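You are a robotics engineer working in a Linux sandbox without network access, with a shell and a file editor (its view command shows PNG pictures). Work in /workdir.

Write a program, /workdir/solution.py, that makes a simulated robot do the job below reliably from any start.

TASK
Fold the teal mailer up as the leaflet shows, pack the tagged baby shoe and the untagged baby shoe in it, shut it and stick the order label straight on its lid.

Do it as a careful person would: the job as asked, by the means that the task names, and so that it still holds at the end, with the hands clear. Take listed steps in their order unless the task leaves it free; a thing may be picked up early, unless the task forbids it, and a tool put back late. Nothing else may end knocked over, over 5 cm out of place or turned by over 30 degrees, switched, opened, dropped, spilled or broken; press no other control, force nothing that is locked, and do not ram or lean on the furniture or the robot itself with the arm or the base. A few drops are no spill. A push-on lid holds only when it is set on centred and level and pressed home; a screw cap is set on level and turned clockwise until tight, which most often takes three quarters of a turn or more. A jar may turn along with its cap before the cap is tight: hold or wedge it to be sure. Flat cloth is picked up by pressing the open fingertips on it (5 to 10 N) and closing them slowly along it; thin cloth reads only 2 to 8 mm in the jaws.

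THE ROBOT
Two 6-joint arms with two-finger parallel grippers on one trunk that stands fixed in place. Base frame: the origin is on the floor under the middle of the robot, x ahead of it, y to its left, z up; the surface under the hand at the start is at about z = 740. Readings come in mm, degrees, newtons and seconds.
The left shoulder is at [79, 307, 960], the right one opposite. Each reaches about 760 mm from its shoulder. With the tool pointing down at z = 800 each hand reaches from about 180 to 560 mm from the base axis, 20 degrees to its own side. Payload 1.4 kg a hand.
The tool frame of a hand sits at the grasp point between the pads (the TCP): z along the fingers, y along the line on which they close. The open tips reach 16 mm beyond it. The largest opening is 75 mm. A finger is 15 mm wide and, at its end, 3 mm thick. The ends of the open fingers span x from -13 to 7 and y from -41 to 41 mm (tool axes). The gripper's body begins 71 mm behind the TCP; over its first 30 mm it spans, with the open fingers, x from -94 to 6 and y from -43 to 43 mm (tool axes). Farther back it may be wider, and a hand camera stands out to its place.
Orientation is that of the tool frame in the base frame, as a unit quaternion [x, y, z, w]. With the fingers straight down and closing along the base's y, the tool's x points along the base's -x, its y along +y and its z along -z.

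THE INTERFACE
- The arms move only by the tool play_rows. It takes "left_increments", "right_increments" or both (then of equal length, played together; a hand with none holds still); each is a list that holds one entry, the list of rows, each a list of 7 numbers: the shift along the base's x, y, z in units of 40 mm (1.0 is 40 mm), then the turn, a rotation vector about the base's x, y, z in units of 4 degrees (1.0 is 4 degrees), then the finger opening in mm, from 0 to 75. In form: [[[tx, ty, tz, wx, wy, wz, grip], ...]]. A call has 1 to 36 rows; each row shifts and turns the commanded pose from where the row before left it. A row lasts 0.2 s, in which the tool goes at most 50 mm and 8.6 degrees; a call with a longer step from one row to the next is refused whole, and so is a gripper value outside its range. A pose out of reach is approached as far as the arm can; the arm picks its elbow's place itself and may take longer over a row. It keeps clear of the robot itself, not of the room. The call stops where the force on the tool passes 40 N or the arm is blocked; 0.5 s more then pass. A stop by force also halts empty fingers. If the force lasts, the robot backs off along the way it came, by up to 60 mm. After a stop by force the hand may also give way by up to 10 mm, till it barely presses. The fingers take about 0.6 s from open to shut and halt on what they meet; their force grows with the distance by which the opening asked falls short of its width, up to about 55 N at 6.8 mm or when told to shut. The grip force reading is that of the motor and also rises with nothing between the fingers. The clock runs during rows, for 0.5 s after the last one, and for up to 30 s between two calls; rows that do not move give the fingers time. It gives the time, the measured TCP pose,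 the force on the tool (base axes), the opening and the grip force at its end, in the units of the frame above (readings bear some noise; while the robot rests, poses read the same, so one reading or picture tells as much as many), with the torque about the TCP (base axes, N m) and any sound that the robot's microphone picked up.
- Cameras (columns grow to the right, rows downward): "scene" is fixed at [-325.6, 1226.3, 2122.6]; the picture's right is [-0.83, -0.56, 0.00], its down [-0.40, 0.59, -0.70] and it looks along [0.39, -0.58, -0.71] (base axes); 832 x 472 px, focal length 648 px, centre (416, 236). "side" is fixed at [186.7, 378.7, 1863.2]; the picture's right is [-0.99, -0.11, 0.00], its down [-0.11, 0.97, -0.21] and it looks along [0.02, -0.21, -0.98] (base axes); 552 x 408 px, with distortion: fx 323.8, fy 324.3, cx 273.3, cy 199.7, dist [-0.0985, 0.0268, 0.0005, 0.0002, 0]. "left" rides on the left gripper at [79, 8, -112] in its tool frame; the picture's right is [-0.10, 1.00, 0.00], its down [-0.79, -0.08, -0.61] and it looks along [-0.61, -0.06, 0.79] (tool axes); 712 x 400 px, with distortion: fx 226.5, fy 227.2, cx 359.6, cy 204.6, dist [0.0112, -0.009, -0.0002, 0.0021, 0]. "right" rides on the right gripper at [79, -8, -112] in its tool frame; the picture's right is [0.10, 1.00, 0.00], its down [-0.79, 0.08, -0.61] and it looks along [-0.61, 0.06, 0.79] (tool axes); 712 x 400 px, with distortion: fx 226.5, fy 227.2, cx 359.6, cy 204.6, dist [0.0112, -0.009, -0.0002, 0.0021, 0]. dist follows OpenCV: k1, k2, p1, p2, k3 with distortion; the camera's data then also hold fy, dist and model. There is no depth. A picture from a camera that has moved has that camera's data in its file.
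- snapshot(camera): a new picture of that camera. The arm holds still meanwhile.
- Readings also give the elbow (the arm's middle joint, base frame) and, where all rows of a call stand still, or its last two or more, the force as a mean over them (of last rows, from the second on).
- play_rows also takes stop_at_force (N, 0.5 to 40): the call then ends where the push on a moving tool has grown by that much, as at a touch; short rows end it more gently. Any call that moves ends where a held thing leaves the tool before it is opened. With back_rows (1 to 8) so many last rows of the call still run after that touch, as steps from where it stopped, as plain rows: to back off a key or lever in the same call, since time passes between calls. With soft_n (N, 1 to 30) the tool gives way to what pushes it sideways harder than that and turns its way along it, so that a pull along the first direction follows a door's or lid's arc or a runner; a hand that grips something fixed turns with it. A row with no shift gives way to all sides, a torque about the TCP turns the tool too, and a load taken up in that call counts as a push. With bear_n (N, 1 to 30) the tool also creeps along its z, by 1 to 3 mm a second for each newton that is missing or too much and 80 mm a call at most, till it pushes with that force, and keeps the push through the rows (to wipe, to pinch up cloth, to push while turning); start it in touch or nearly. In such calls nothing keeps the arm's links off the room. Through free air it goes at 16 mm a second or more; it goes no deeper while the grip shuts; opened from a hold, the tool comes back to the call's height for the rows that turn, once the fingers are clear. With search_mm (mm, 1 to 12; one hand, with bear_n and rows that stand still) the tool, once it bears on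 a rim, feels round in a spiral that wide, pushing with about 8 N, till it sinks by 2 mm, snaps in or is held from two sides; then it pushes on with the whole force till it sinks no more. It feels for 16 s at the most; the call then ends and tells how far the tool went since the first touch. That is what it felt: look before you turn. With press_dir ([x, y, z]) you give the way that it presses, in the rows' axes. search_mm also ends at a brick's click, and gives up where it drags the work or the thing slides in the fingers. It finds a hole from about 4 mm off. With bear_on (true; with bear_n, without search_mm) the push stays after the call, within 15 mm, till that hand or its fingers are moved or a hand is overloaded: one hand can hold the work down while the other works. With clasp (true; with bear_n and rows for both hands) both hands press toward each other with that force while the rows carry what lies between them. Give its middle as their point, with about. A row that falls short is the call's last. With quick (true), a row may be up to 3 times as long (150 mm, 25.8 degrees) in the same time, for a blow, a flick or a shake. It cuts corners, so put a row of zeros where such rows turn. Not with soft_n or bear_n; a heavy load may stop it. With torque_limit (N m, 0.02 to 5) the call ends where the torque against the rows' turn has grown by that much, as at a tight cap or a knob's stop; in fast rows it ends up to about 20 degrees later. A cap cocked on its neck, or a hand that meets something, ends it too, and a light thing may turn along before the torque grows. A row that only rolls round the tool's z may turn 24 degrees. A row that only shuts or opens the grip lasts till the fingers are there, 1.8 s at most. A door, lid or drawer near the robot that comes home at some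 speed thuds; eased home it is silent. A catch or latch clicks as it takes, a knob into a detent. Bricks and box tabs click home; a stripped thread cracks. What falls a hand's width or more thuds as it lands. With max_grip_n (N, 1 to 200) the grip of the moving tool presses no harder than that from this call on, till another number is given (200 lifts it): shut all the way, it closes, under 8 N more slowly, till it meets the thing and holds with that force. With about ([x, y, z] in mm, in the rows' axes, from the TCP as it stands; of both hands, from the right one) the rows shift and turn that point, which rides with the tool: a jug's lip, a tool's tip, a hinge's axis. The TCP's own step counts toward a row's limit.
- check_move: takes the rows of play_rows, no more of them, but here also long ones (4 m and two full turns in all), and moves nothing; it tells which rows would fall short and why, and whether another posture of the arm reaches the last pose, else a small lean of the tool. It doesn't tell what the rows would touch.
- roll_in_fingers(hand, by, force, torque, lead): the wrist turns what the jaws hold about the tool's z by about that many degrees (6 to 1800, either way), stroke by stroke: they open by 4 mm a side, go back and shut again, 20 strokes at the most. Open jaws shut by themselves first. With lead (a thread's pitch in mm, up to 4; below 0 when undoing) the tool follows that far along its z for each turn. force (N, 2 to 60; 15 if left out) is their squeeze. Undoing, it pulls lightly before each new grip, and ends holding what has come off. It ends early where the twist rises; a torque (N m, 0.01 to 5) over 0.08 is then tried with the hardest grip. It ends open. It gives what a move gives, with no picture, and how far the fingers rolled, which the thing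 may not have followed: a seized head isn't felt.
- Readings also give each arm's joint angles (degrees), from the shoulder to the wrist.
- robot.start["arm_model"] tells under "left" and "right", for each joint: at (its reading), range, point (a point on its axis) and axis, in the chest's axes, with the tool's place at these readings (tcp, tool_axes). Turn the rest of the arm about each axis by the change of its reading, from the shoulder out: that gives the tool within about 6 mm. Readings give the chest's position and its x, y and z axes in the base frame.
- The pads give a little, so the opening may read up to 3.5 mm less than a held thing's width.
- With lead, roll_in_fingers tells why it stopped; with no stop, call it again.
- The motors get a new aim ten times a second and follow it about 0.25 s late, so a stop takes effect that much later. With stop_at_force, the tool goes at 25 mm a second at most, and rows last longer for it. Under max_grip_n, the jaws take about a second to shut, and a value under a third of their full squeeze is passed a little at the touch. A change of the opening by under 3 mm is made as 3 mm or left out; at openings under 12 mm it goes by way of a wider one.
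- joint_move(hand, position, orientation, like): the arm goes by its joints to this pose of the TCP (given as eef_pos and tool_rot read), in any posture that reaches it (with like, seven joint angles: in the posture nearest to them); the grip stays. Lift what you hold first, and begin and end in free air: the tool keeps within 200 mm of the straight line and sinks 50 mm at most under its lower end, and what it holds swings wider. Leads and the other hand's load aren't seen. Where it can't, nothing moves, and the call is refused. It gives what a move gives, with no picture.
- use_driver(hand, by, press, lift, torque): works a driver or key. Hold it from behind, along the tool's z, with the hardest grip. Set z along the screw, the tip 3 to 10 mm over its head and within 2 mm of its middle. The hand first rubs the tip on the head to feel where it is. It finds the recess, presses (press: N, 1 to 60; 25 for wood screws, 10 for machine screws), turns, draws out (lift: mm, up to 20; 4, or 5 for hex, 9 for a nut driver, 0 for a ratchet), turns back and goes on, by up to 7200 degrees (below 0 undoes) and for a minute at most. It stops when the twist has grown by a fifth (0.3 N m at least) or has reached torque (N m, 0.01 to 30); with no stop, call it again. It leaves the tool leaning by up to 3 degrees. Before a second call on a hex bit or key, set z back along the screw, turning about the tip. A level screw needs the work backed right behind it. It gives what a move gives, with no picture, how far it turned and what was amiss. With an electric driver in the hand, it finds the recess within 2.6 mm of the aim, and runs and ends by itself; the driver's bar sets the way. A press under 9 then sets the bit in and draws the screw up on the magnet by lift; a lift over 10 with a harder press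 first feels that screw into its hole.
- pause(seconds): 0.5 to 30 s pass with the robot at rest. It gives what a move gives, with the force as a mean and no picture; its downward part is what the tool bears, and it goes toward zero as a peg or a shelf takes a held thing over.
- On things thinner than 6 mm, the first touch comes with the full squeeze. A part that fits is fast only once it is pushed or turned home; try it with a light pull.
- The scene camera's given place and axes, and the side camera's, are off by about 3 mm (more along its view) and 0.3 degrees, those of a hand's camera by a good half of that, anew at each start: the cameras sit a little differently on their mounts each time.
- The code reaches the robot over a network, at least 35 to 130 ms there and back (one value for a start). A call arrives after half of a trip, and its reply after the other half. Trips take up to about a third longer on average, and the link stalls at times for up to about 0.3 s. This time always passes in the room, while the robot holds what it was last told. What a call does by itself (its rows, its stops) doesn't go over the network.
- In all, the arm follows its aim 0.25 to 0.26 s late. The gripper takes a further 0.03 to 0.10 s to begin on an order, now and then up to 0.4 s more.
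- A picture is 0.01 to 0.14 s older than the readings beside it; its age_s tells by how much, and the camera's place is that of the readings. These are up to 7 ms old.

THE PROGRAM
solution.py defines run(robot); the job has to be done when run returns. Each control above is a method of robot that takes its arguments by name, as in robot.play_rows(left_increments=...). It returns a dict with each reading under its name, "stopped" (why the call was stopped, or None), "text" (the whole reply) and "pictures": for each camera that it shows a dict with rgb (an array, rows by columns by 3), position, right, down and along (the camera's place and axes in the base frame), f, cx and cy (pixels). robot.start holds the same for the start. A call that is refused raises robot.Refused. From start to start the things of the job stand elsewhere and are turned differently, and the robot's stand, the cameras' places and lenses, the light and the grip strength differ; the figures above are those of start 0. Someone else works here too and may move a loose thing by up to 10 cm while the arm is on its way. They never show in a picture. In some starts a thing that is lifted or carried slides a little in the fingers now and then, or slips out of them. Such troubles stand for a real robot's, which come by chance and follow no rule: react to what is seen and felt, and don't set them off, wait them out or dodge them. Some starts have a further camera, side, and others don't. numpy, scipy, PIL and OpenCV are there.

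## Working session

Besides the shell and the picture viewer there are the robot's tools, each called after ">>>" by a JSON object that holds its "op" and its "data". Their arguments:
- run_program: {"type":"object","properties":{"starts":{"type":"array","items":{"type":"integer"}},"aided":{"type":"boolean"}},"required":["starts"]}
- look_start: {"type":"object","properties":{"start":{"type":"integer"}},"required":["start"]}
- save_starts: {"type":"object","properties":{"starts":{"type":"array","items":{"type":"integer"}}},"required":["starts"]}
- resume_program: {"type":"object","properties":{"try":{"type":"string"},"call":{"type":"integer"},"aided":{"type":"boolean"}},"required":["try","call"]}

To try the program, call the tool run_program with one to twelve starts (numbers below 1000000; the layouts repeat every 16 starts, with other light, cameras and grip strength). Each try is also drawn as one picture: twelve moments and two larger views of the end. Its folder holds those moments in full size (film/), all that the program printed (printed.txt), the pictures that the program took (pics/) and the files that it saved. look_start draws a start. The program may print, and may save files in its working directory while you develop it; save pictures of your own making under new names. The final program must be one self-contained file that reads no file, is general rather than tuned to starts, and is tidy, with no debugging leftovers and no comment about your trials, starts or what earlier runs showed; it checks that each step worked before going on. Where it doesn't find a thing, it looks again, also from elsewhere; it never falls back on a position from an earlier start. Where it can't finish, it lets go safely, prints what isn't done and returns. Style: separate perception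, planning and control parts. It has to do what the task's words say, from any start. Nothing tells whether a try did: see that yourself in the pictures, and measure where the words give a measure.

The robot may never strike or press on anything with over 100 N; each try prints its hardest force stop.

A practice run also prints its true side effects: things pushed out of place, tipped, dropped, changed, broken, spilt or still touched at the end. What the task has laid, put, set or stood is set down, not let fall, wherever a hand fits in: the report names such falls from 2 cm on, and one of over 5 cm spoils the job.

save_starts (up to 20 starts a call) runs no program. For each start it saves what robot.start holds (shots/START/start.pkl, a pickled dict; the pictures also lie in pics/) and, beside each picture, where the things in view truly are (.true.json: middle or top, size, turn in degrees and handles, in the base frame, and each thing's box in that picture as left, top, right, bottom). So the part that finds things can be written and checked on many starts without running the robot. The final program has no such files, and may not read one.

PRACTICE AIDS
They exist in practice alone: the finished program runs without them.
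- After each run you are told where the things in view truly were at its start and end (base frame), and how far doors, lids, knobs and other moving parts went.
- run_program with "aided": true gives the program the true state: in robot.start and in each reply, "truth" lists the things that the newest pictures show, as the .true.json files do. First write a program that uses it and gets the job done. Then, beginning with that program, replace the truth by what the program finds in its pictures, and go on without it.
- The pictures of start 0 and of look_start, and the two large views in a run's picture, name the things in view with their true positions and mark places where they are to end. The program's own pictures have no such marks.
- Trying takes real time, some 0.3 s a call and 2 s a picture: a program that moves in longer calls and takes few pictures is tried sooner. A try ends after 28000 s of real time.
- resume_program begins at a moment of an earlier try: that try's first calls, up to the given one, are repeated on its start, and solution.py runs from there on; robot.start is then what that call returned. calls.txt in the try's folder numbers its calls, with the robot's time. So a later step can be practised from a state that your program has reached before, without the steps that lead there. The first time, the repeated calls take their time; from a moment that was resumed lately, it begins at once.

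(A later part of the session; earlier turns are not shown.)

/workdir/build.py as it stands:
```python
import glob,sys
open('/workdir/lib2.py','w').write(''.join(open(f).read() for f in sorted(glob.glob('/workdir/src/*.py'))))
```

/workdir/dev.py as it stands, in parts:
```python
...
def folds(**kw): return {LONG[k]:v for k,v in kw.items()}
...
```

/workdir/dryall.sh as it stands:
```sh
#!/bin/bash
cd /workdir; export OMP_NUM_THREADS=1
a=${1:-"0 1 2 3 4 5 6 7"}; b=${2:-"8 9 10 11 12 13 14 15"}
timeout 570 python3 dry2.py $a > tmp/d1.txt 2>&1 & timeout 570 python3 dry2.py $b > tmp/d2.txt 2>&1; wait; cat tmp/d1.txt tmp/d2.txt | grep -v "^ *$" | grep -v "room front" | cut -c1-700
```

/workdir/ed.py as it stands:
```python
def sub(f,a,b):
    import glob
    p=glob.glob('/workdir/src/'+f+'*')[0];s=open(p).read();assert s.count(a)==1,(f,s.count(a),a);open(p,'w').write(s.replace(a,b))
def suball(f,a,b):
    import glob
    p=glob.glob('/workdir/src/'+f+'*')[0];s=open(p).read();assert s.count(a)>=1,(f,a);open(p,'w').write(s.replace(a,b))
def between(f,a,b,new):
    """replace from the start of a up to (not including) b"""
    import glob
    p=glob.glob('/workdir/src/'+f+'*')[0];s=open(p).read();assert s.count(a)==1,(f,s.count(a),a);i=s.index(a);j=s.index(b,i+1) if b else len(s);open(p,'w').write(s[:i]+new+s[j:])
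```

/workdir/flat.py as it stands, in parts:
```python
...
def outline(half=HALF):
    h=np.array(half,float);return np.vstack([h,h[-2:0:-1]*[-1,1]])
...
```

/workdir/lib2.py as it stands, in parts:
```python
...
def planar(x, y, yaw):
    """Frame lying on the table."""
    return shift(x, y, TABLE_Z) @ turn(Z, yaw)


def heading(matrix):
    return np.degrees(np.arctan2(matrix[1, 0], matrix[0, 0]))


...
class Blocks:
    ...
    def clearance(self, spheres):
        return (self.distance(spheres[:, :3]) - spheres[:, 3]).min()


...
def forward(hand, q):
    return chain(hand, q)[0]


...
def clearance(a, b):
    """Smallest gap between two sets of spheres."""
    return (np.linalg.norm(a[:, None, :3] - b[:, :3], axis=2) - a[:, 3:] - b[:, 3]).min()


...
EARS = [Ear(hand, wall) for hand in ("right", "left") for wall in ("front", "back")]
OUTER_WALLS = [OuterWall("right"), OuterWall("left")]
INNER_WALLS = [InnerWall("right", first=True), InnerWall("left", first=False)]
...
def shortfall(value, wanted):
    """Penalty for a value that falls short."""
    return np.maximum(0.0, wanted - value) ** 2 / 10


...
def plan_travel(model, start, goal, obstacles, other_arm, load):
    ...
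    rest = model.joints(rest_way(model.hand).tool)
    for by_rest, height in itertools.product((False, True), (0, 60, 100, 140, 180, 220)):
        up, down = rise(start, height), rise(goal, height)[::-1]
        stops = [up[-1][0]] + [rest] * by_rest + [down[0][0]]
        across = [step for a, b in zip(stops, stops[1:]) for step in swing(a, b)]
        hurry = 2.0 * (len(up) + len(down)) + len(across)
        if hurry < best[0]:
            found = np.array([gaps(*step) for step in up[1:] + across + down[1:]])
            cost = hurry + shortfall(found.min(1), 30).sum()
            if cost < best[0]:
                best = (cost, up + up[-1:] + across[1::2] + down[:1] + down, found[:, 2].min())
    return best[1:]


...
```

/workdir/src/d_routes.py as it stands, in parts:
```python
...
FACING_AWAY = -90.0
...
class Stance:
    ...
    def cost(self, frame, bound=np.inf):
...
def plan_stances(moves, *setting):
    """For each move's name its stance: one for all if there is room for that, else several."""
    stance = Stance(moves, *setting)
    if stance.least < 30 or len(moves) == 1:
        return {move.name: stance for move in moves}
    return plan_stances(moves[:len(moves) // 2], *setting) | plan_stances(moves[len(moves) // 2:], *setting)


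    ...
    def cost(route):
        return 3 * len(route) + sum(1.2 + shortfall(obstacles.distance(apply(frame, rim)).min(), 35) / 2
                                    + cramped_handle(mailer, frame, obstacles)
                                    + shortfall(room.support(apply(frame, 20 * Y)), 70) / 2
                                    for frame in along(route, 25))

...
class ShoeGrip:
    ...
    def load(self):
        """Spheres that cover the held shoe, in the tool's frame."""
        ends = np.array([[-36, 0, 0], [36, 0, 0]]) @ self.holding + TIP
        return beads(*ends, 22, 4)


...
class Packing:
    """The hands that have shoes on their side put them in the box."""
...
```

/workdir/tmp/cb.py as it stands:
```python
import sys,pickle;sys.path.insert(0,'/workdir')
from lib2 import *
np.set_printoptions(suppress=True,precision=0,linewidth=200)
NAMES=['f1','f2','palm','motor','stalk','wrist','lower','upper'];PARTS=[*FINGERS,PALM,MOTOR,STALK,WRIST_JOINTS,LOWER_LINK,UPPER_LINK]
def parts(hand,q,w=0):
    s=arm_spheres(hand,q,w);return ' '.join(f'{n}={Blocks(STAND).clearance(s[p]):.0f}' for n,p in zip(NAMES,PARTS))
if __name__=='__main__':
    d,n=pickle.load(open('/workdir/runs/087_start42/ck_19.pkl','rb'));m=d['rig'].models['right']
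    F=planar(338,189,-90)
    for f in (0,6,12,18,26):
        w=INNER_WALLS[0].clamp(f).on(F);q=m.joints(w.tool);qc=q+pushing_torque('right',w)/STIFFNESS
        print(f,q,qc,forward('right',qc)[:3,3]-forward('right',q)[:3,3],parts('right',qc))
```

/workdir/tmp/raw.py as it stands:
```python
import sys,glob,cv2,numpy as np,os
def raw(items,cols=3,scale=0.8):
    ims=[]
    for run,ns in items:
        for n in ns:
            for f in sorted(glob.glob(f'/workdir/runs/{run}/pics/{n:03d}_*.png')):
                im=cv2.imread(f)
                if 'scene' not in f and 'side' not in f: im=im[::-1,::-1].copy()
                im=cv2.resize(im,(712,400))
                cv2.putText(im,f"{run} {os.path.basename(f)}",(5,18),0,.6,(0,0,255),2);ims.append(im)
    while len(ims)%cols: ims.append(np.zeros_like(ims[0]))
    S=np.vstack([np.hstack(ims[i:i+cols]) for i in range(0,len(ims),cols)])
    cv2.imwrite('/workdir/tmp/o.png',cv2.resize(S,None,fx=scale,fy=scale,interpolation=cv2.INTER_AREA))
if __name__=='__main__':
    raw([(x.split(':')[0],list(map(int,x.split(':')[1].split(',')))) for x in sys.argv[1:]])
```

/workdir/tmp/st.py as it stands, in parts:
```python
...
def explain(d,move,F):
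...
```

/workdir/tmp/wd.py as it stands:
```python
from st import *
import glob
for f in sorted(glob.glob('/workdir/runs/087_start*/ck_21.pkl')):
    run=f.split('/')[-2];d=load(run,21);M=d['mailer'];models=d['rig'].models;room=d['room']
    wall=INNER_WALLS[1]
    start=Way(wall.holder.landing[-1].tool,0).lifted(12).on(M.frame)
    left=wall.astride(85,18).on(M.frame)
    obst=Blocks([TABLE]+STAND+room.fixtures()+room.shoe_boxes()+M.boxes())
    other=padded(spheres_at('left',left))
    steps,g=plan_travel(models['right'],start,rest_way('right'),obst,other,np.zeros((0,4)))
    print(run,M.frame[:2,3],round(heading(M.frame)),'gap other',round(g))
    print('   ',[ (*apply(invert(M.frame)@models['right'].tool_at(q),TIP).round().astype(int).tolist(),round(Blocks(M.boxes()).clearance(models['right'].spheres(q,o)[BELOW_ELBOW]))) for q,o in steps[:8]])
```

```bash
cd /workdir; sed -n '/^# Spheres\|^HAND_SPHERES\|def hand_spheres/,$p' src/a_geometry.py | head -220
```

```text
(no output)
```

```bash
cd /workdir; grep -n "^def \|^class \|^[A-Z_]* = " src/a_geometry.py; sed -n '/^def gravity_torque/,/^class ArmModel/p' src/a_geometry.py
```

```text
21:HANDS = ("left", "right")
22:SIDE = {"left": 1, "right": -1}
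23:OTHER = {"left": "right", "right": "left"}
24:TABLE_Z = 740.0
27:class Failed(Exception):
31:def unit(v):
36:def cosd(angle):
40:def sind(angle):
44:def wrap(angle):
48:def pose(rotation=np.eye(3), position=(0, 0, 0)):
55:def shift(x=0.0, y=0.0, z=0.0):
59:def spin(vector):
64:def spin_vector(rotation):
68:def turn(axis, angle, about=(0, 0, 0)):
73:def invert(matrix):
77:def apply(matrix, points):
81:def planar(x, y, yaw):
86:def heading(matrix):
90:def gap(a, b):
96:def blend(a, b, t):
101:def place(rotation, tool_point, target):
106:def facing(z, x):
113:def rectangle(x0, x1, y0, y1):
117:def raised(points, z=0.0):
121:class Blocks:
142:DOWN = np.diag([-1.0, 1.0, -1.0])
143:TIP = np.array([0.0, 0.0, 16.0])
144:JOINT_RANGE = np.array([[-148, 173], [-88, 118], [22, 175], [-88, 88], [2, 178], [-118, 118.0]])
145:UPPER_ARM = 264.0
146:FOREARM = np.array([245.0, 0.0, 60.0])
147:WRIST = 74.0
148:WRIST_IN_TOOL = np.array([-44.0, 0.0, -166.3])
149:STIFFNESS = np.radians([80.0, 80.0, 80.0, 10.0, 10.0, 10.0])
150:LONGEST_LEAD = 98.0
153:def arm_root(hand):
157:def chain(hand, q):
170:def forward(hand, q):
174:def inverse(hand, tool):
194:def joint_torque(hand, q, point, force):
205:def pushing_lead(hand, way):
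212:def joint_margin(q):
216:def gravity_torque(hand, q):
229:def beads(a, b, radius, count):
234:_FINGER = np.vstack([beads((3, 2, 13), (-3, 11, -60), np.linspace(3, 12, 8), 8),
238:_PALM = np.vstack([beads((-78, y, -86), (-10, y, -86), 20, 4) for y in (-27, 0, 27)]
240:_MOTOR = beads((-44, 0, -120), (-44, 0, -175), 33, 3)
241:_STALK = np.vstack([beads((0, 0, -125), (65, 0, -125), 15, 4), [[88, 0, -124, 24]]])
244:_ENDS = np.cumsum([0, len(_FINGER), len(_FINGER), len(_PALM), len(_MOTOR), len(_STALK), 3, 5, 4])
249:def arm_spheres(hand, q, opening):
262:def carried(frame, spheres):
266:def clearance(a, b):
271:def own_gap(spheres):
276:def padded(spheres):
281:STAND = [(np.eye(4), (-400, -440, 822), (155, 440, 893)), (np.eye(4), (-400, -150, 0), (70, 150, 890))]
282:_BODY = Blocks(STAND)
285:def body_gap(hand, q, opening):
292:class ArmModel:
def gravity_torque(hand, q):
    """Rough torque (N m) of the arm's own weight on each joint."""
    tool, joints = chain(hand, q)
    swing = spin(Z * -SIDE[hand] * q[0])
    out = joints @ swing[:, 0]
    grip = apply(tool, (-44, 0, -100))
    masses = np.array([1.3, 1.0, 0.5, 1.0])
    places = np.array([out[:2].mean(), out[1:3].mean(), out[3], grip @ swing[:, 0]])
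    pitching = [masses[i:] @ (places[i:] - out[i]) for i in range(3)]
    leaning = -SIDE[hand] * (grip - joints[3]) @ swing[:, 1] * cosd(q[1] + q[2] + q[3] - 180)
    return 0.00981 * np.array([0, *pitching, leaning, 0])


def beads(a, b, radius, count):
    """Spheres (x, y, z, radius) along a line."""
    return np.c_[np.linspace(a, b, count), np.broadcast_to(radius, count)]


_FINGER = np.vstack([beads((3, 2, 13), (-3, 11, -60), np.linspace(3, 12, 8), 8),
                     beads((-5, 2, 13), (-74, 11, -60), np.linspace(3, 12, 10), 10),
                     beads((-20, 8, -40), (-35, 8, -40), 9, 2), beads((-20, 11, -60), (-56, 11, -60), 12, 3),
                     [[2, 22, -61, 5]]])
_PALM = np.vstack([beads((-78, y, -86), (-10, y, -86), 20, 4) for y in (-27, 0, 27)]
                  + [beads((2, -38, -64), (2, 38, -64), 4, 2)])
_MOTOR = beads((-44, 0, -120), (-44, 0, -175), 33, 3)
_STALK = np.vstack([beads((0, 0, -125), (65, 0, -125), 15, 4), [[88, 0, -124, 24]]])

# The parts among an arm's spheres.
_ENDS = np.cumsum([0, len(_FINGER), len(_FINGER), len(_PALM), len(_MOTOR), len(_STALK), 3, 5, 4])
*FINGERS, PALM, MOTOR, STALK, WRIST_JOINTS, LOWER_LINK, UPPER_LINK = map(slice, _ENDS, _ENDS[1:])
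HAND, BELOW_ELBOW = slice(WRIST_JOINTS.stop), slice(LOWER_LINK.stop)


def arm_spheres(hand, q, opening):
    """Spheres that cover an arm, from the fingers to the shoulder."""
    tool, (shoulder, elbow, wrist, cross) = chain(hand, q)
    local = np.vstack([(_FINGER + (0, opening / 2, 0, 0)) * (1, sign, 1, 1) for sign in (1, -1)]
                      + [_PALM, _MOTOR, _STALK])
    swing = spin(Z * -SIDE[hand] * q[0])
    ahead = np.cross(swing[:, 1], unit(wrist - cross))
    crook = elbow + swing @ spin(Y * (q[1] + q[2] - 90)) @ (50, 0, FOREARM[2])
    return np.vstack([carried(tool, local),
                      [[*(cross + reach * ahead), 37] for reach in (45, 72)], [[*wrist, 50]],
                      beads(crook, wrist, 38, 5), beads(elbow, shoulder, 48, 4)])


def carried(frame, spheres):
    return np.c_[apply(frame, spheres[:, :3]), spheres[:, 3]]


def clearance(a, b):
    """Smallest gap between two sets of spheres."""
    return (np.linalg.norm(a[:, None, :3] - b[:, :3], axis=2) - a[:, 3:] - b[:, 3]).min()


def own_gap(spheres):
    """Gap between a hand and its own upper arm."""
    return clearance(spheres[:STALK.stop], spheres[UPPER_LINK])


def padded(spheres):
    """An arm as the other one has to respect it: the robot keeps their links farther apart than the hands."""
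    return np.vstack([spheres[:WRIST_JOINTS.start], spheres[WRIST_JOINTS.start:] + (0, 0, 0, 10)])


STAND = [(np.eye(4), (-400, -440, 822), (155, 440, 893)), (np.eye(4), (-400, -150, 0), (70, 150, 890))]
_BODY = Blocks(STAND)


def body_gap(hand, q, opening):
    """How far a command is from being refused as too near the robot's body."""
    spheres = arm_spheres(hand, q, opening)[BELOW_ELBOW]
    spheres[PALM, 3] += 21
    return _BODY.clearance(spheres)


class ArmModel:
```

```bash
cd /workdir; cat dry2.py
```

```text
"""kinematic dry run of lib2 with truth for perception: python3 dry2.py layouts..."""
import sys,os,time,pickle,traceback
sys.path.insert(0,'/workdir')
import lib2
from lib2 import *
from util import load,truth
np.set_printoptions(suppress=True,precision=1,linewidth=200)
POSES=pickle.load(open('/workdir/tmp/poses.pkl','rb'))
class Fake:
    Refused=RuntimeError
    def __init__(s,n):
        s.start=load(n);s.r={k:v for k,v in s.start.items() if k.startswith(('left_','right_'))};s.t=0;s.calls=0;s.shots=0
    def reply(s): return dict(s.r,stopped=None,text='',clock=s.t,pictures=s.start['pictures'])
    def snapshot(s,camera): s.shots+=1;return s.reply()
    def play_rows(s,**k):
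        s.calls+=1;n=0
        for h in HANDS:
            rows=k.get(h+'_increments',[[]])[0];n=max(n,len(rows))
            for row in rows: assert np.linalg.norm(row[:3])*40<=50 and np.linalg.norm(row[3:6])*4<=8.6,('row too long',row)
        s.t+=.2*n+.6
        for h in HANDS:
            a=s.rig[h];T=forward(h,a.aim);s.r[h+'_eef_pos']=T[:3,3];s.r[h+'_tool_rot']=Rotation.from_matrix(T[:3,:3]).as_quat();s.r[h+'_width']=a.opening
        return s.reply()
def fmt(F): return f'({F[0,3]:.0f},{F[1,3]:.0f},{heading(F):.0f})'
play=Rig.play
def checked(s,tracks,**o):
    job=G['job'];st=[f for f in traceback.extract_stack() if f.filename.endswith('lib2.py')]
    names=[f.name for f in st];trav='travel' in names or 'rest' in names
    tag=G['step']+':'+next((f'{f.name}{f.lineno}' for f in st[::-1] if f.name not in('play','move','go','work','travel','rest','approach','grip','settle','bear_down')),'')
    fix=Blocks(job.room.fixtures()+job.room.shoe_boxes()) if job.room.label is not None else None
    card=Blocks(job.mailer.boxes()) if job.mailer else None
    wings=Blocks([b for n,b in zip(PANELS,job.mailer.boxes()) if 'wing' in n]) if job.mailer and min(job.mailer.folds[h+' wing'] for h in HANDS)>60 and job.mailer.folds['lid']<30 else None
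    N=len(next(iter(tracks.values())))
    for i in range(N):
        Sp={};v={}
        for h in HANDS:
            q,w,tq=tracks[h][i] if h in tracks else (s[h].aim,s[h].opening,s[h].torque)
            Sp[h]=s[h].model.spheres(q,w)
            if h in tracks:
                v['own'+h[0]]=(own_gap(Sp[h]),10);v['mg'+h[0]]=(joint_margin(q+tq/STIFFNESS),2);v['tab'+h[0]]=((Sp[h][48:,2]-Sp[h][48:,3]).min()-740,5);v['trunk'+h[0]]=(body_gap(h,q+tq/STIFFNESS,w),8)
                if fix and 'pick_' not in ' '.join(names) : v['fix'+h[0]]=(fix.clearance(Sp[h]),6)
                if card and trav and 0<i<N-1: v['card'+h[0]]=(card.clearance(Sp[h]),-7.5)
                if wings and G['step'] not in('fold the back wall','shut the lid'): v['wing'+h[0]]=(wings.clearance(Sp[h]),6)
        v['hh']=(clearance(*Sp.values()),4)
        for k,(x,lim) in v.items():
            if x<lim: W[tag,k]=min(W.get((tag,k),1e9),x)
    return play(s,tracks,**o)
Rig.play=checked
G={}
_reach=ArmModel.reach
def reach(s,tool):
    q=_reach(s,tool);g=gap(tool,s.tool_at(q))
    if g[0]+g[1]>6:
        st=[f for f in traceback.extract_stack() if f.filename.endswith('lib2.py')]
        if 'plan_travel' not in [f.name for f in st]:
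            G['bad']=(s.joints(tool).round(),apply(tool,TIP).round());k=(G['step']+':'+next(f'{f.name}{f.lineno}' for f in st[::-1] if f.name not in('play','move','go','work')),'lean'+s.hand[0]);W[k]=max(W.get(k,0),g[0]+g[1])
    return q
ArmModel.reach=reach
def look(s,*hands,doubtful=None):
    G['robot'].shots+=len(hands);return 0.
Worker.look=look
Job.pinch=lambda s,hand,what:s.rig.grip(hand,0)
Job.holds_shoe=lambda s,h:True
lib2.find_shoe_near=lambda p,e,o:e
lib2.shoe_lies_at=lambda p,s:True
lib2.find_label=lambda p,g,*a:None if G['step']=='take the label' and G['job'].loads else g
_ls=Job.lock_side
def find_mailer(s): c,y=POSES[G['n']];s.mailer=Mailer(planar(c[0],c[1],y))
def calibrate(s,heights,count):
    s.rest('right')
    for hand in HANDS:
        s.rest(OTHER[hand])
        ways=calibration_ways(s.rig.models[hand],s.rig.develop(hand,s.rig.robot.start),s.mailer.frame,s.obstacles(),heights,count,s.rig[hand].aim)
        if len(ways)<count: print('   few calib ways',hand,len(ways))
        for way in ways: s.travel(hand,way);s.rig.snapshot(hand)
def survey(s):
    for hand in HANDS[::-1]:
        for way in (outward_way(hand),rest_way(hand)): s.travel(hand,way)
    T=truth(G['n']);pics=[s.rig.develop(c,s.rig.robot.start) for c in ('scene','side') if c in s.rig.robot.start['pictures']]
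    outline,foot=find_table(pics);foot=outline[:,0].min()+492;t=T['order label']
    lab=shift(*t['centre'])@turn(Z,t['yaw'])
    s.room=Room(outline,foot,lab,[planar(*t['centre'][:2],t['yaw']) for n,t in T.items() if 'shoe' in n])
    print('   room front',outline[:,0].min(),'foot',foot,'label',fmt(lab),'shoes',*map(fmt,s.room.shoes))
_work=Worker.work
def work(s,hand,*legs,**o):
    if G['step'].startswith('lock') and o.get('max_grip_n')==200: s.rig.clicks+=2
    return _work(s,hand,*legs,**o)
Worker.work=work
_slide=Job.slide
def slide(s,route): k=plan_stroke(route,s.room,s.rig.models);_slide(s,route);G['moves'].append('slide'+fmt(s.mailer.frame)+str([tuple(map(int,v[:2])) for v in k.spots.values()]).replace(' ',''))
Job.slide=slide
_carry=Job.carry
def carry(s,route): _carry(s,route);G['moves'].append('carry'+fmt(s.mailer.frame))
Job.carry=carry
_put=Job.put_shoe
def put(s,grip,spot,*a): _put(s,grip,spot,*a);G['moves'].append(f'shoe-{grip.hand[0]}{grip.awkwardness:.0f}'+fmt(spot))
Job.put_shoe=put
_pt=lib2.plan_travel
def pt(*a):
    r=_pt(*a)
    if r[1]<5: k=(G['step'],'TRAVELGAP');W[k]=min(W.get(k,99),r[1])
    return r
lib2.plan_travel=pt
SUB={'find_mailer':find_mailer,'calibrate':calibrate,'survey_room':survey}
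for n in map(int,sys.argv[1:]):
    F=Fake(n);job=Job(F);F.rig=job.rig;W={};G.update(n=n,job=job,robot=F,moves=[]);t0=time.process_time();slow=[];seen=set()
    print('LAYOUT',n)
    for name,f,*args in Job.STEPS:
        if os.environ.get('UNTIL','$') in name: break
        G['step']=name;t=time.process_time()
        try: SUB.get(f.__name__,f)(job,*args)
        except Failed as e:
            print('   FAILED',name,e,G.get('bad'),[f'{x.name}:{x.lineno}' for x in traceback.extract_tb(e.__traceback__)][1:]);break
        if 'choose' in name: new=[v for v in job.stances.values() if id(v) not in seen and not seen.add(id(v))];G['moves']+=[f'STANCE{fmt(v.frame)}={v.least:.0f}' for v in new]
        if time.process_time()-t>4: slow.append(f'{name}:{time.process_time()-t:.0f}')
    print('  ',*G['moves'],job.lid_side,job.label_grip and (job.lid.hand,job.label_grip.skew,job.label_grip.camera_side))
    print('   sim',round(F.t),'calls',F.calls,'shots',F.shots,'cpu',round(time.process_time()-t0),slow)
    print('  ','; '.join(f'{l} {k}={v:.0f}' for (l,k),v in W.items()),flush=True)
```

```bash
cd /workdir; cp -r src src_bak_0240; python3 - <<'E'
from ed import *
sub('d_rou',"""            cost = hurry + shortfall(found.min(1), 30).sum()
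""","""            cost = hurry + shortfall(found.min(1), 30).sum() + 40 * shortfall(found[:, 0], 14).sum()
""")
E
python3 build.py; cd tmp; python3 wd.py; cd ..; python3 - <<'E'
s=open('dry2.py').read()
s=s.replace("if card and trav and 0<i<N-1: v['card'+h[0]]=(card.clearance(Sp[h]),-7.5)","if card and trav and 0<i<N-1 and np.linalg.norm((forward(h,q)-forward(h,tracks[h][i-1][0]))[:2,3])>6: v['card'+h[0]]=(card.clearance(Sp[h]),12)")
open('dry2.py','w').write(s)
E
nproc; ./dryall.sh | sed 's/; /\n     /g' | grep -E "LAYOUT|card|FAILED|TRAVELGAP|fix"
```

```text
087_start32 [421. 106.] -91 gap other 12
    [(26, -25, 14, -1), (26, -25, 35, 8), (26, -25, 57, 23), (26, -25, 78, 38), (26, -25, 100, 52), (26, -25, 100, 52), (76, -6, 110, 48), (127, 7, 120, 42)]
087_start33 [362.   4.] -93 gap other -3
    [(26, -25, 14, -2), (26, -25, 35, 6), (26, -25, 57, 21), (26, -25, 78, 36), (26, -25, 100, 51), (26, -25, 100, 51), (71, -6, 108, 43), (118, 7, 117, 36)]
087_start34 [363.   2.] -89 gap other -5
    [(26, -25, 14, -2), (26, -25, 35, 7), (26, -25, 57, 21), (26, -25, 78, 36), (26, -25, 100, 51), (26, -25, 100, 51), (72, -9, 108, 44), (119, 1, 117, 40)]
087_start35 [362.  18.] -82 gap other -5
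    [(26, -25, 14, -1), (26, -25, 35, 7), (26, -25, 57, 22), (26, -25, 78, 37), (26, -25, 100, 52), (26, -25, 100, 52), (73, -13, 108, 46), (121, -8, 117, 48)]
087_start36 [364. -16.] -85 gap other -4
    [(26, -25, 14, -2), (26, -25, 35, 6), (26, -25, 57, 20), (26, -25, 78, 36), (26, -25, 100, 50), (26, -25, 100, 50), (71, -15, 108, 44), (115, -10, 117, 48)]
087_start37 [379.  12.] -92 gap other -3
    [(26, -25, 14, -6), (26, -25, 35, 9), (26, -25, 57, 23), (26, -25, 78, 37), (26, -25, 100, 52), (26, -25, 100, 52), (71, -8, 108, 42), (118, 3, 117, 38)]
087_start40 [404.  46.] -91 gap other 4
    [(26, -25, 14, -2), (26, -25, 35, 7), (26, -25, 57, 21), (26, -25, 78, 36), (26, -25, 100, 51), (26, -25, 100, 51), (73, -10, 109, 45), (120, -1, 118, 43)]
087_start41 [380.  80.] -92 gap other 5
    [(26, -25, 14, -2), (26, -25, 35, 8), (26, -25, 57, 22), (26, -25, 78, 37), (26, -25, 100, 52), (26, -25, 100, 52), (73, -3, 108, 42), (120, 12, 117, 34)]
2
LAYOUT 0
   fold the right front ear TRAVELGAP=-33
     lock the left side:roll_side_in2640 cardl=11
LAYOUT 1
   fold the right front ear TRAVELGAP=-1
     pack the first shoe TRAVELGAP=-3
LAYOUT 2
     fold the right front ear TRAVELGAP=-25
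     pack the first shoe TRAVELGAP=-1
     shut the lid TRAVELGAP=-2
LAYOUT 3
     fold the right front ear TRAVELGAP=-1
     lock the left side:roll_side_in2640 cardl=7
     pack the first shoe TRAVELGAP=4
LAYOUT 4
   fold the right front ear TRAVELGAP=-25
     lock the left side:roll_side_in2640 cardl=8
     pack the first shoe TRAVELGAP=-1
LAYOUT 5
   fold the right front ear TRAVELGAP=-25
     pack the first shoe TRAVELGAP=1
LAYOUT 6
     lock the left side:roll_side_in2640 cardl=8
     pack the first shoe TRAVELGAP=-1
LAYOUT 7
     lock the left side:roll_side_in2640 cardl=7
     pack the first shoe TRAVELGAP=-1
LAYOUT 8
     fold the right front ear TRAVELGAP=-1
     lock the left side:roll_side_in2640 cardl=8
     shut the lid TRAVELGAP=
LAYOUT 9
     fold the right front ear TRAVELGAP=-24
     lock the left side:roll_side_in2640 cardl=10
     pack the first shoe TRAVELGAP=0
LAYOUT 10
     fold the right front ear TRAVELGAP=-35
     lock the left side:roll_side_in2640 cardl=4
LAYOUT 11
     lock the left side:roll_side_in2640 cardl=8
     pack the first shoe TRAVELGAP=-1
LAYOUT 12
     fold the right front ear TRAVELGAP=-34
     pack the first shoe TRAVELGAP=-5
LAYOUT 13
     fold the right front ear TRAVELGAP=-32
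LAYOUT 14
     lock the left side:roll_side_in2640 cardl=7
     pack the first shoe TRAVELGAP=4
     shut the lid TRAVELGAP=-2
LAYOUT 15
     lock the left side:roll_side_in2640 cardl=8
     pack the first shoe TRAVELGAP=-2
```

```bash
cd /workdir; ls runs/090_start48/pics | grep png | tail -40 | tr '\n' ' '; tail -130 runs/090_start48/calls.txt | awk '{printf "%s:%s:%s ", $1,$2,substr($4,1,4)}'; sed -n '/^class Ear/,/^def on_inner\|^class OuterWall/p' src/d_recipes.py
```

```text
133_right.png 136_right.png 137_left.png 141_right.png 142_left.png 144_right.png 150_right.png 154_right.png 158_left.png 159_right.png 162_left.png 167_left.png 171_left.png 173_left.png 179_left.png 182_left.png 185_left.png 190_left.png 194_left.png 198_left.png 199_right.png 201_left.png 210_left.png 215_left.png 222_left.png 226_right.png 227_left.png 229_right.png 245_right.png 246_left.png 248_right.png 263_right.png 264_left.png 266_right.png 276_right.png 277_left.png 279_right.png 289_right.png 290_left.png 292_right.png 133:261.4:snap 134:263.0:play 135:267.2:play 136:272.7:play 137:273.9:play 138:274.0:snap 139:282.5:play 140:284.9:play 141:285.0:snap 142:289.3:play 143:289.4:snap 144:291.0:play 145:295.3:play 146:300.8:play 147:301.8:play 148:302.0:snap 149:310.9:play 150:312.9:play 151:313.1:snap 152:318.7:play 153:318.9:snap 154:320.2:play 155:324.5:play 156:330.0:play 157:330.9:play 158:331.0:snap 159:339.5:play 160:340.5:play 161:340.6:snap 162:345.0:play 163:346.8:play 164:350.1:play 165:350.3:snap 166:350.4:snap 167:354.3:play 168:354.4:snap 169:355.6:play 170:356.5:play 171:358.2:play 172:359.6:play 173:366.1:play 174:367.6:play 175:369.0:play 176:369.2:snap 177:377.3:play 178:381.9:play 179:386.4:play 180:386.6:snap 181:388.4:play 182:389.9:play 183:395.6:play 184:397.0:play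 185:398.3:play 186:398.4:snap 187:404.3:play 188:408.6:play 189:411.7:play 190:411.9:snap 191:412.0:snap 192:415.2:play 193:415.3:snap 194:417.8:play 195:419.3:play 196:422.9:play 197:424.9:play 198:427.0:play 199:428.4:play 200:429.7:play 201:434.3:play 202:436.4:play 203:438.5:play 204:439.9:play 205:444.3:play 206:447.2:play 207:447.4:snap 208:447.5:snap 209:450.8:play 210:450.9:snap 211:453.3:play 212:454.8:play 213:458.4:play 214:460.5:play 215:462.6:play 216:464.1:play 217:465.7:play 218:470.3:play 219:472.3:play 220:474.4:play 221:475.9:play 222:480.2:play 223:483.1:play 224:483.3:snap 225:483.4:snap 226:486.5:play 227:486.7:snap 228:488.9:play 229:490.2:play 230:491.4:play 231:497.0:play 232:498.4:play 233:502.3:play 234:506.6:play 235:509.7:play 236:509.9:snap 237:510.0:snap 238:513.3:play 239:513.4:snap 240:515.7:play 241:517.0:play 242:518.2:play 243:522.8:play 244:524.2:play 245:528.0:play 246:532.3:play 247:535.4:play 248:535.5:snap 249:535.7:snap 250:538.9:play 251:539.0:snap 252:541.4:play 253:542.9:play 254:546.5:play 255:548.5:play 256:550.6:play 257:552.1:play 258:553.3:play 259:557.8:play 260:559.9:play 261:561.9:play 262:563.4:play class Ear:
    """The hand pinches an ear from above and twists it inward; its wall leans out, so that it clears the base."""

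    def __init__(self, hand, wall):
        self.hand, self.bench, self.wall, self.name = hand, Bench(hand), wall, f"{hand} {wall} ear"
        self.holder = Press(Bench(OTHER[hand]), attitude(25, 0, {"right": 55, "left": 0}[hand]), (175, -20), 14)
        self.sign, self.radius, self.height, self.tilt, self.first, self.lean = {
            "front": (-1, 34, 44, 0, 20, 12), "back": (1, 50, 45, 30, 0, 8)}[wall]

    def way(self, angle, opening=0.0, aside=0.0):
        up, along = ear_axes(self.sign, self.lean, angle)
        target = (EAR_X, self.sign * (WALL_Y + aside), CARD / 2) + self.height * up + self.radius * along
        rotation = facing(-up * cosd(self.tilt) - along * sind(self.tilt), along * self.sign)
        return self.bench.way(rotation, np.zeros(3), target, opening)

    def astride(self, wall_angle, ear_angle):
        """The open jaws about the ear as it stands."""
        angle = max(self.first, ear_angle)
        aside = 40 * (cosd(wall_angle) - sind(self.lean)) + self.radius * sind(angle - ear_angle + 2)
        return self.way(angle, 50, 0.6 * aside), self.way(angle)

    def twisting(self, start):
        return [self.way(angle) for angle in (*np.linspace(max(self.first, start), 158, 8)[1:], 158, 158)]

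    def returning(self):
        return [self.way(angle) for angle in (132, 106, 81)]

    def ways(self):
        return self.holder.ways() + by(self.hand, [self.astride(62, -2)[0], *map(self.way, (35, 80, 115, 143))])


def ear_axes(sign, lean, angle):
    """Directions of an ear's crease and of the ear itself, on a wall that leans outward."""
    inward = np.array([0, -sign * cosd(lean), sind(lean)])
    return ray(90 - lean, sign * Y), X * cosd(angle) + inward * sind(angle)


def on_inner_wall(outer, rolled, radius, y):
```

View /workdir/runs/090_start48/film.png

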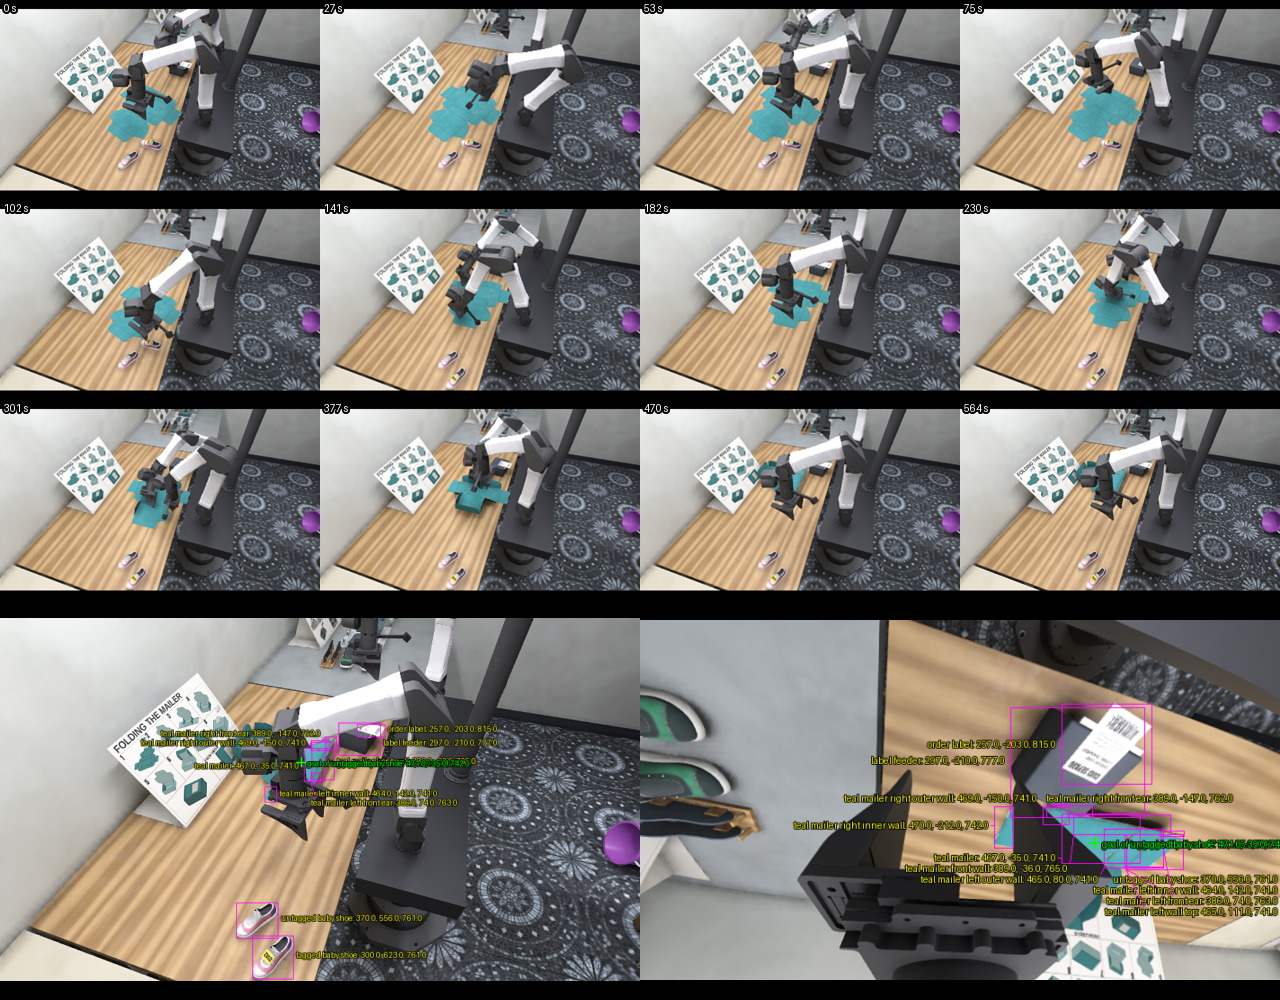

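```bash
cd /workdir; python3 tmp/raw.py 090_start48:210,215,222,226,227,229,245,246,248,263,264,266; sed -n 175,262p src/d_routes.py
```

```text
        def consider(x, y, yaw):
            pull = np.hypot(x - 380, y) / 60
            return min(best, (pull + self.cost(planar(x, y, yaw), best[0] - pull), (x, y, yaw)))

        for aside, y, x in itertools.product((0, -22, 22), sorted(range(-160, 241, 40), key=abs), range(300, 501, 40)):
            best = consider(x, y, self.yaw + aside)
        for step in (20, 20, 10, 10, 5):
            for move in np.vstack([np.eye(3), -np.eye(3)]) * (step, step, step / 3):
                best = consider(*(best[1] + move))
        return planar(*best[1])

    def room_needed(self):
        """Spheres that cover the hands at their work."""
        return np.vstack([spheres_at(hand, way.on(self.frame))[HAND] for hand, way in self.ways])


def plan_stances(moves, *setting):
    """For each move's name its stance: one for all if there is room for that, else several."""
    stance = Stance(moves, *setting)
    if stance.least < 30 or len(moves) == 1:
        return {move.name: stance for move in moves}
    return plan_stances(moves[:len(moves) // 2], *setting) | plan_stances(moves[len(moves) // 2:], *setting)


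def along(frames, spacing):
    """Frames on a route, with a turn of one degree counted as two millimetres."""
    return [blend(a, b, t) for a, b in zip(frames, frames[1:])
            for t in np.linspace(0, 1, int(np.dot(gap(a, b), (1, 2)) / spacing) + 2)[1:]]


def plan_route(mailer, goal, room):
    """Frames through which the mailer slides to a goal, clear of the fixtures and of the table's edge."""
    obstacles, rim = Blocks(room.fixtures() + STAND), rim_of(mailer)

    def cost(route):
        return 3 * len(route) + sum(1.2 + shortfall(obstacles.distance(apply(frame, rim)).min(), 35) / 2
                                    + cramped_handle(mailer, frame, obstacles)
                                    + shortfall(room.support(apply(frame, 20 * Y)), 70) / 2
                                    for frame in along(route, 25))

    direct = [mailer.frame, goal]
    middle = blend(*direct, 0.5)[:3, 3]
    return min([direct] + [[mailer.frame, pose(blend(*direct, t)[:3, :3], middle + (x, y, 0)), goal]
                           for x, y, t in itertools.product((-70, 0, 70), range(-140, 141, 70), (0, 0.5, 1))], key=cost)


def room_on_route(mailer, route):
    """Spheres that cover the mailer on a route."""
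    points = np.vstack([apply(frame, rim_of(mailer)) for frame in route[:1] + along(route, 30)])
    return np.c_[points, np.full(len(points), 15.0)]


class Stroke:
    """Both hands press on the flat blank and slide it along; the ways lie in the base frame.

    The fingers creep on the card, so they go a little too far, and they press on small panels, where they hold best."""

    FORCE = 10.0
    SPOTS = raised(mirrored([(112, -90), (177, 0), (115, 0), (112, 90), (102, 195), (50, 268)]), CARD)

    def __init__(self, start, goal, spots):
        self.start, self.goal, self.spots = start, goal, spots

    def spot(self, hand, t):
        return apply(blend(self.start, self.goal, t), self.spots[hand])

    def way(self, hand, t, push=(0, 0, 0)):
        out = (self.spot(hand, 0.5) - arm_root(hand)) * (1, 1, 0)
        lean = np.cross(unit(out), Z) * np.interp(np.linalg.norm(out), (240, 480), (0, 32)) - X * SIDE[hand] * 12
        rotation = spin(lean) @ spin(Z * -SIDE[hand] * 20) @ DOWN
        return Way(place(rotation, TIP, self.spot(hand, t)), 0, push)

    def landing(self, hand):
        return [self.way(hand, 0).lifted(4)] + [self.way(hand, 0, -force * Z) for force in (1, 3, self.FORCE)]

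    def sliding(self, hand):
        length = max(np.linalg.norm(self.spot(who, 1) - self.spot(who, 0)) for who in HANDS)
        ways = []
        for t in np.linspace(0, 1.08 + 5 / (length + 5), int(length / 30) + 3):
            onward = 100 * (self.spot(hand, t + 0.01) - self.spot(hand, t))
            apart = unit(self.spot(hand, t) - self.spot(OTHER[hand], t))
            ways.append(self.way(hand, t, self.FORCE * (0.52 * onward / (np.linalg.norm(onward) + 2) + apart / 12 - Z)))
        last = ways[-1].tool
        return ways + [Way(last, 0, -4 * Z), Way(last, 0), Way(last, 0).lifted(15), Way(last, 0).lifted(70)]


def plan_stroke(route, room, models):
    """A stroke over the first part of a route; a shorter one where the hands would be cramped."""
```

View /workdir/tmp/o.png

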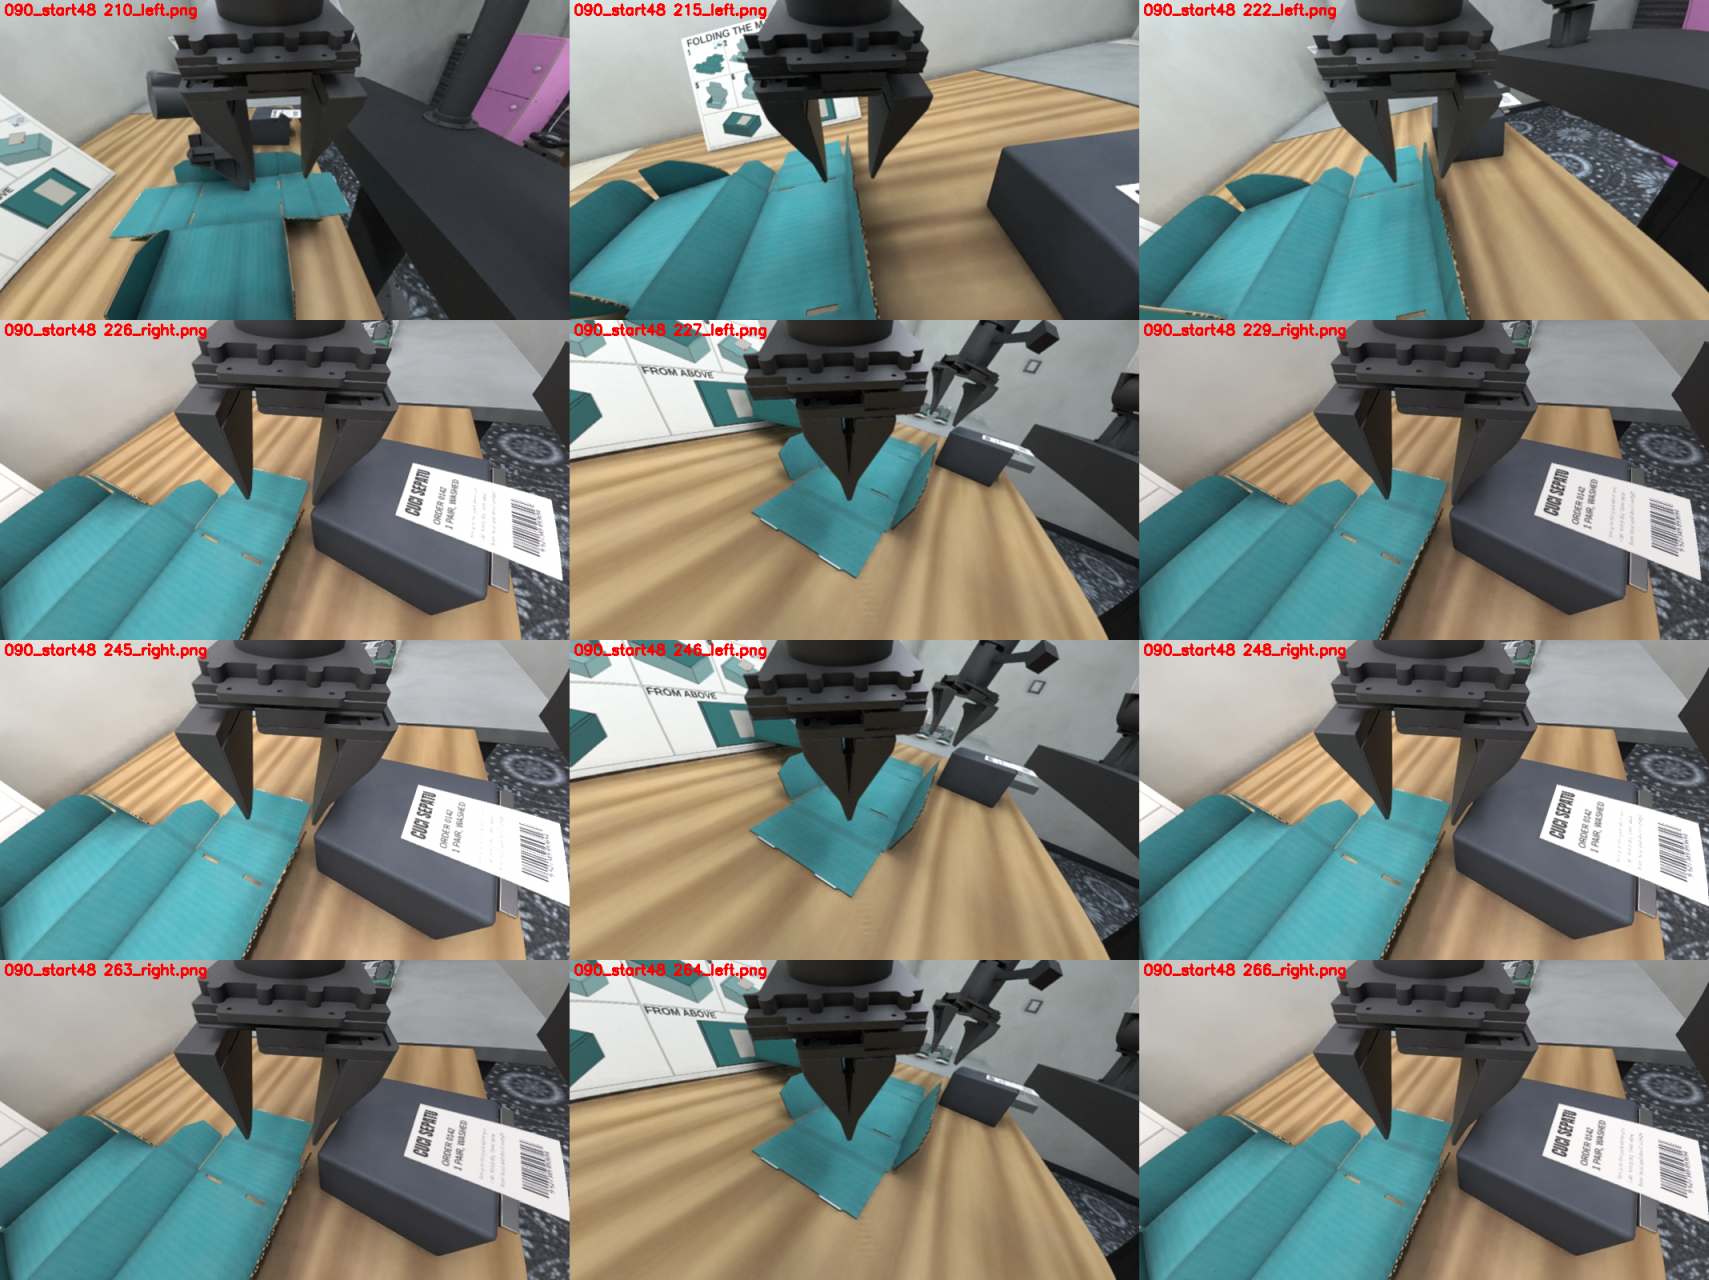

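```bash
cd /workdir; cat > tmp/s48.py <<'E'
from st import *
import time
d=load('087_start32',11);M=d['mailer'];models=d['rig'].models;room=d['room']
print(room.label[:3,3],heading(room.label),room.leaflet_foot,room.outline[:,0].min(), M.frame[:2,3],heading(M.frame),{k:round(v) for k,v in M.folds.items() if abs(v)>3})
S=plan_stances(EARS+OUTER_WALLS+INNER_WALLS+[Packing(room.shoes)],M,FACING_AWAY,room,models)
for k,s in S.items(): print(k,s.frame[:2,3],round(heading(s.frame)),round(s.least),len(s.ways),round(s.cost(planar(467,-35,-89))))
explain(d,EARS[0],planar(467,-35,-89));explain(d,EARS[1],planar(467,-35,-89))
for m in EARS[:2]: explain(d,m,S[m.name].frame)
E
cd tmp; python3 s48.py; cd ..; UNTIL="fold the right back ear" ./dryall.sh "0" "10" | cut -c1-900; sed -n '/^def plan_carry/,/^class ShoeGrip/p' src/d_routes.py
```

```text
[ 263. -203.  816.] -97.87088567788805 690.0 192.0 [358.  33.] -2.041815075739455 {'front': 70, 'back': 63, 'lid': -62, 'tuck': 89, 'left wing': 91, 'right wing': 95}
right front ear [345.  85.] -78 8 12 178
right back ear [345.  85.] -78 8 12 178
left front ear [420. 100.] -90 0 12 268
left back ear [420. 100.] -90 0 12 268
right outer [410.  85.] -90 1 48 43
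left outer [410.  85.] -90 1 48 43
right inner [410.  85.] -90 1 48 43
left inner [410.  85.] -90 1 48 43
shoes [410.  85.] -90 1 48 43
(467,-35,-89) rim 18
   r c=151 q=[ 19.  25. 122.  22.  94.  90.] mg=28 fix=-14f21 stand=161stalk own=201
(467,-35,-89) rim 18
   r c=10 q=[ 10.  70.  40.  73.  59. -77.] mg=15 fix=96wrist0 stand=271lower own=183
   r c=5 q=[ 31.  66.  45.  72. 116.  84.] mg=16 fix=128palm1 stand=247lower own=185
(345,85,-78) rim 31
(345,85,-78) rim 31
   r c=2 q=[ 51.  64.  49.  74. 115.  94.] mg=14 fix=181palm1 stand=120stalk own=182
LAYOUT 0
   STANCE(395,20,7)=2 shoe-l5(260,500,60) slide(395,20,7)[(50,268),(115,0)] STANCE(335,90,-80)=7 STANCE(425,80,-90)=0 STANCE(410,80,-87)=1 carry(335,90,-80) left None
   sim 336 calls 102 shots 53 cpu 21 ['choose a place for the blank:5', 'choose places for the box:5']
   fold the right front ear TRAVELGAP=-33
LAYOUT 10
   STANCE(380,50,2)=13 shoe-l0(380,500,0) shoe-l0(260,580,0) slide(319,116,-43)[(-50,268),(112,90)] slide(380,50,2)[(50,268),(115,0)] STANCE(345,70,-85)=21 STANCE(380,175,-90)=0 STANCE(375,70,-109)=20 carry(345,70,-85) left None
   sim 364 calls 114 shots 58 cpu 27 ['choose a place for the blank:6', 'lay the blank ready:5', 'choose places for the box:7']
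   turn the mailer:carry2526 wingl=-11; fold the right front ear TRAVELGAP=-35
def plan_carry(mailer, route, room, models):
    """A hand, its pinch on the front wall in the mailer's frame, and as much of a route as it can draw it along."""
    obstacles, frames = Blocks(room.fixtures() + STAND), route[:1] + along(route, 60)
    lean = 90 - mailer.folds["front"]
    options = []
    for hand, side, tilt, x, slant in itertools.product(HANDS, (1, -1), (-15, 0, 20, 35), (-25, 25), {0.6 * lean, 0.0}):
        rotation = facing(ray(slant - 90, Y), side * X) @ spin(Y * -tilt)
        way = Way(pose(rotation, (x, -WALL_Y - 40 * sind((2 * lean + slant) / 3), 40)), 36)
        costs = (np.cumsum([strain(models[hand], way.on(frame), obstacles) for frame in frames])
                 + abs(tilt - 15) / 20 + abs(slant - 0.6 * lean) / 3)
        above = [strain(models[hand], way.lifted(70).on(frame), obstacles) for frame in frames]
        options += [(above[0] + costs[last] + above[last] + 40 * np.sqrt(len(frames) - 1 - last), hand, way,
                     frames[1:last + 1]) for last in range(1, len(frames))]
    return min(options, key=lambda option: option[0])[1:]


class ShoeGrip:
```

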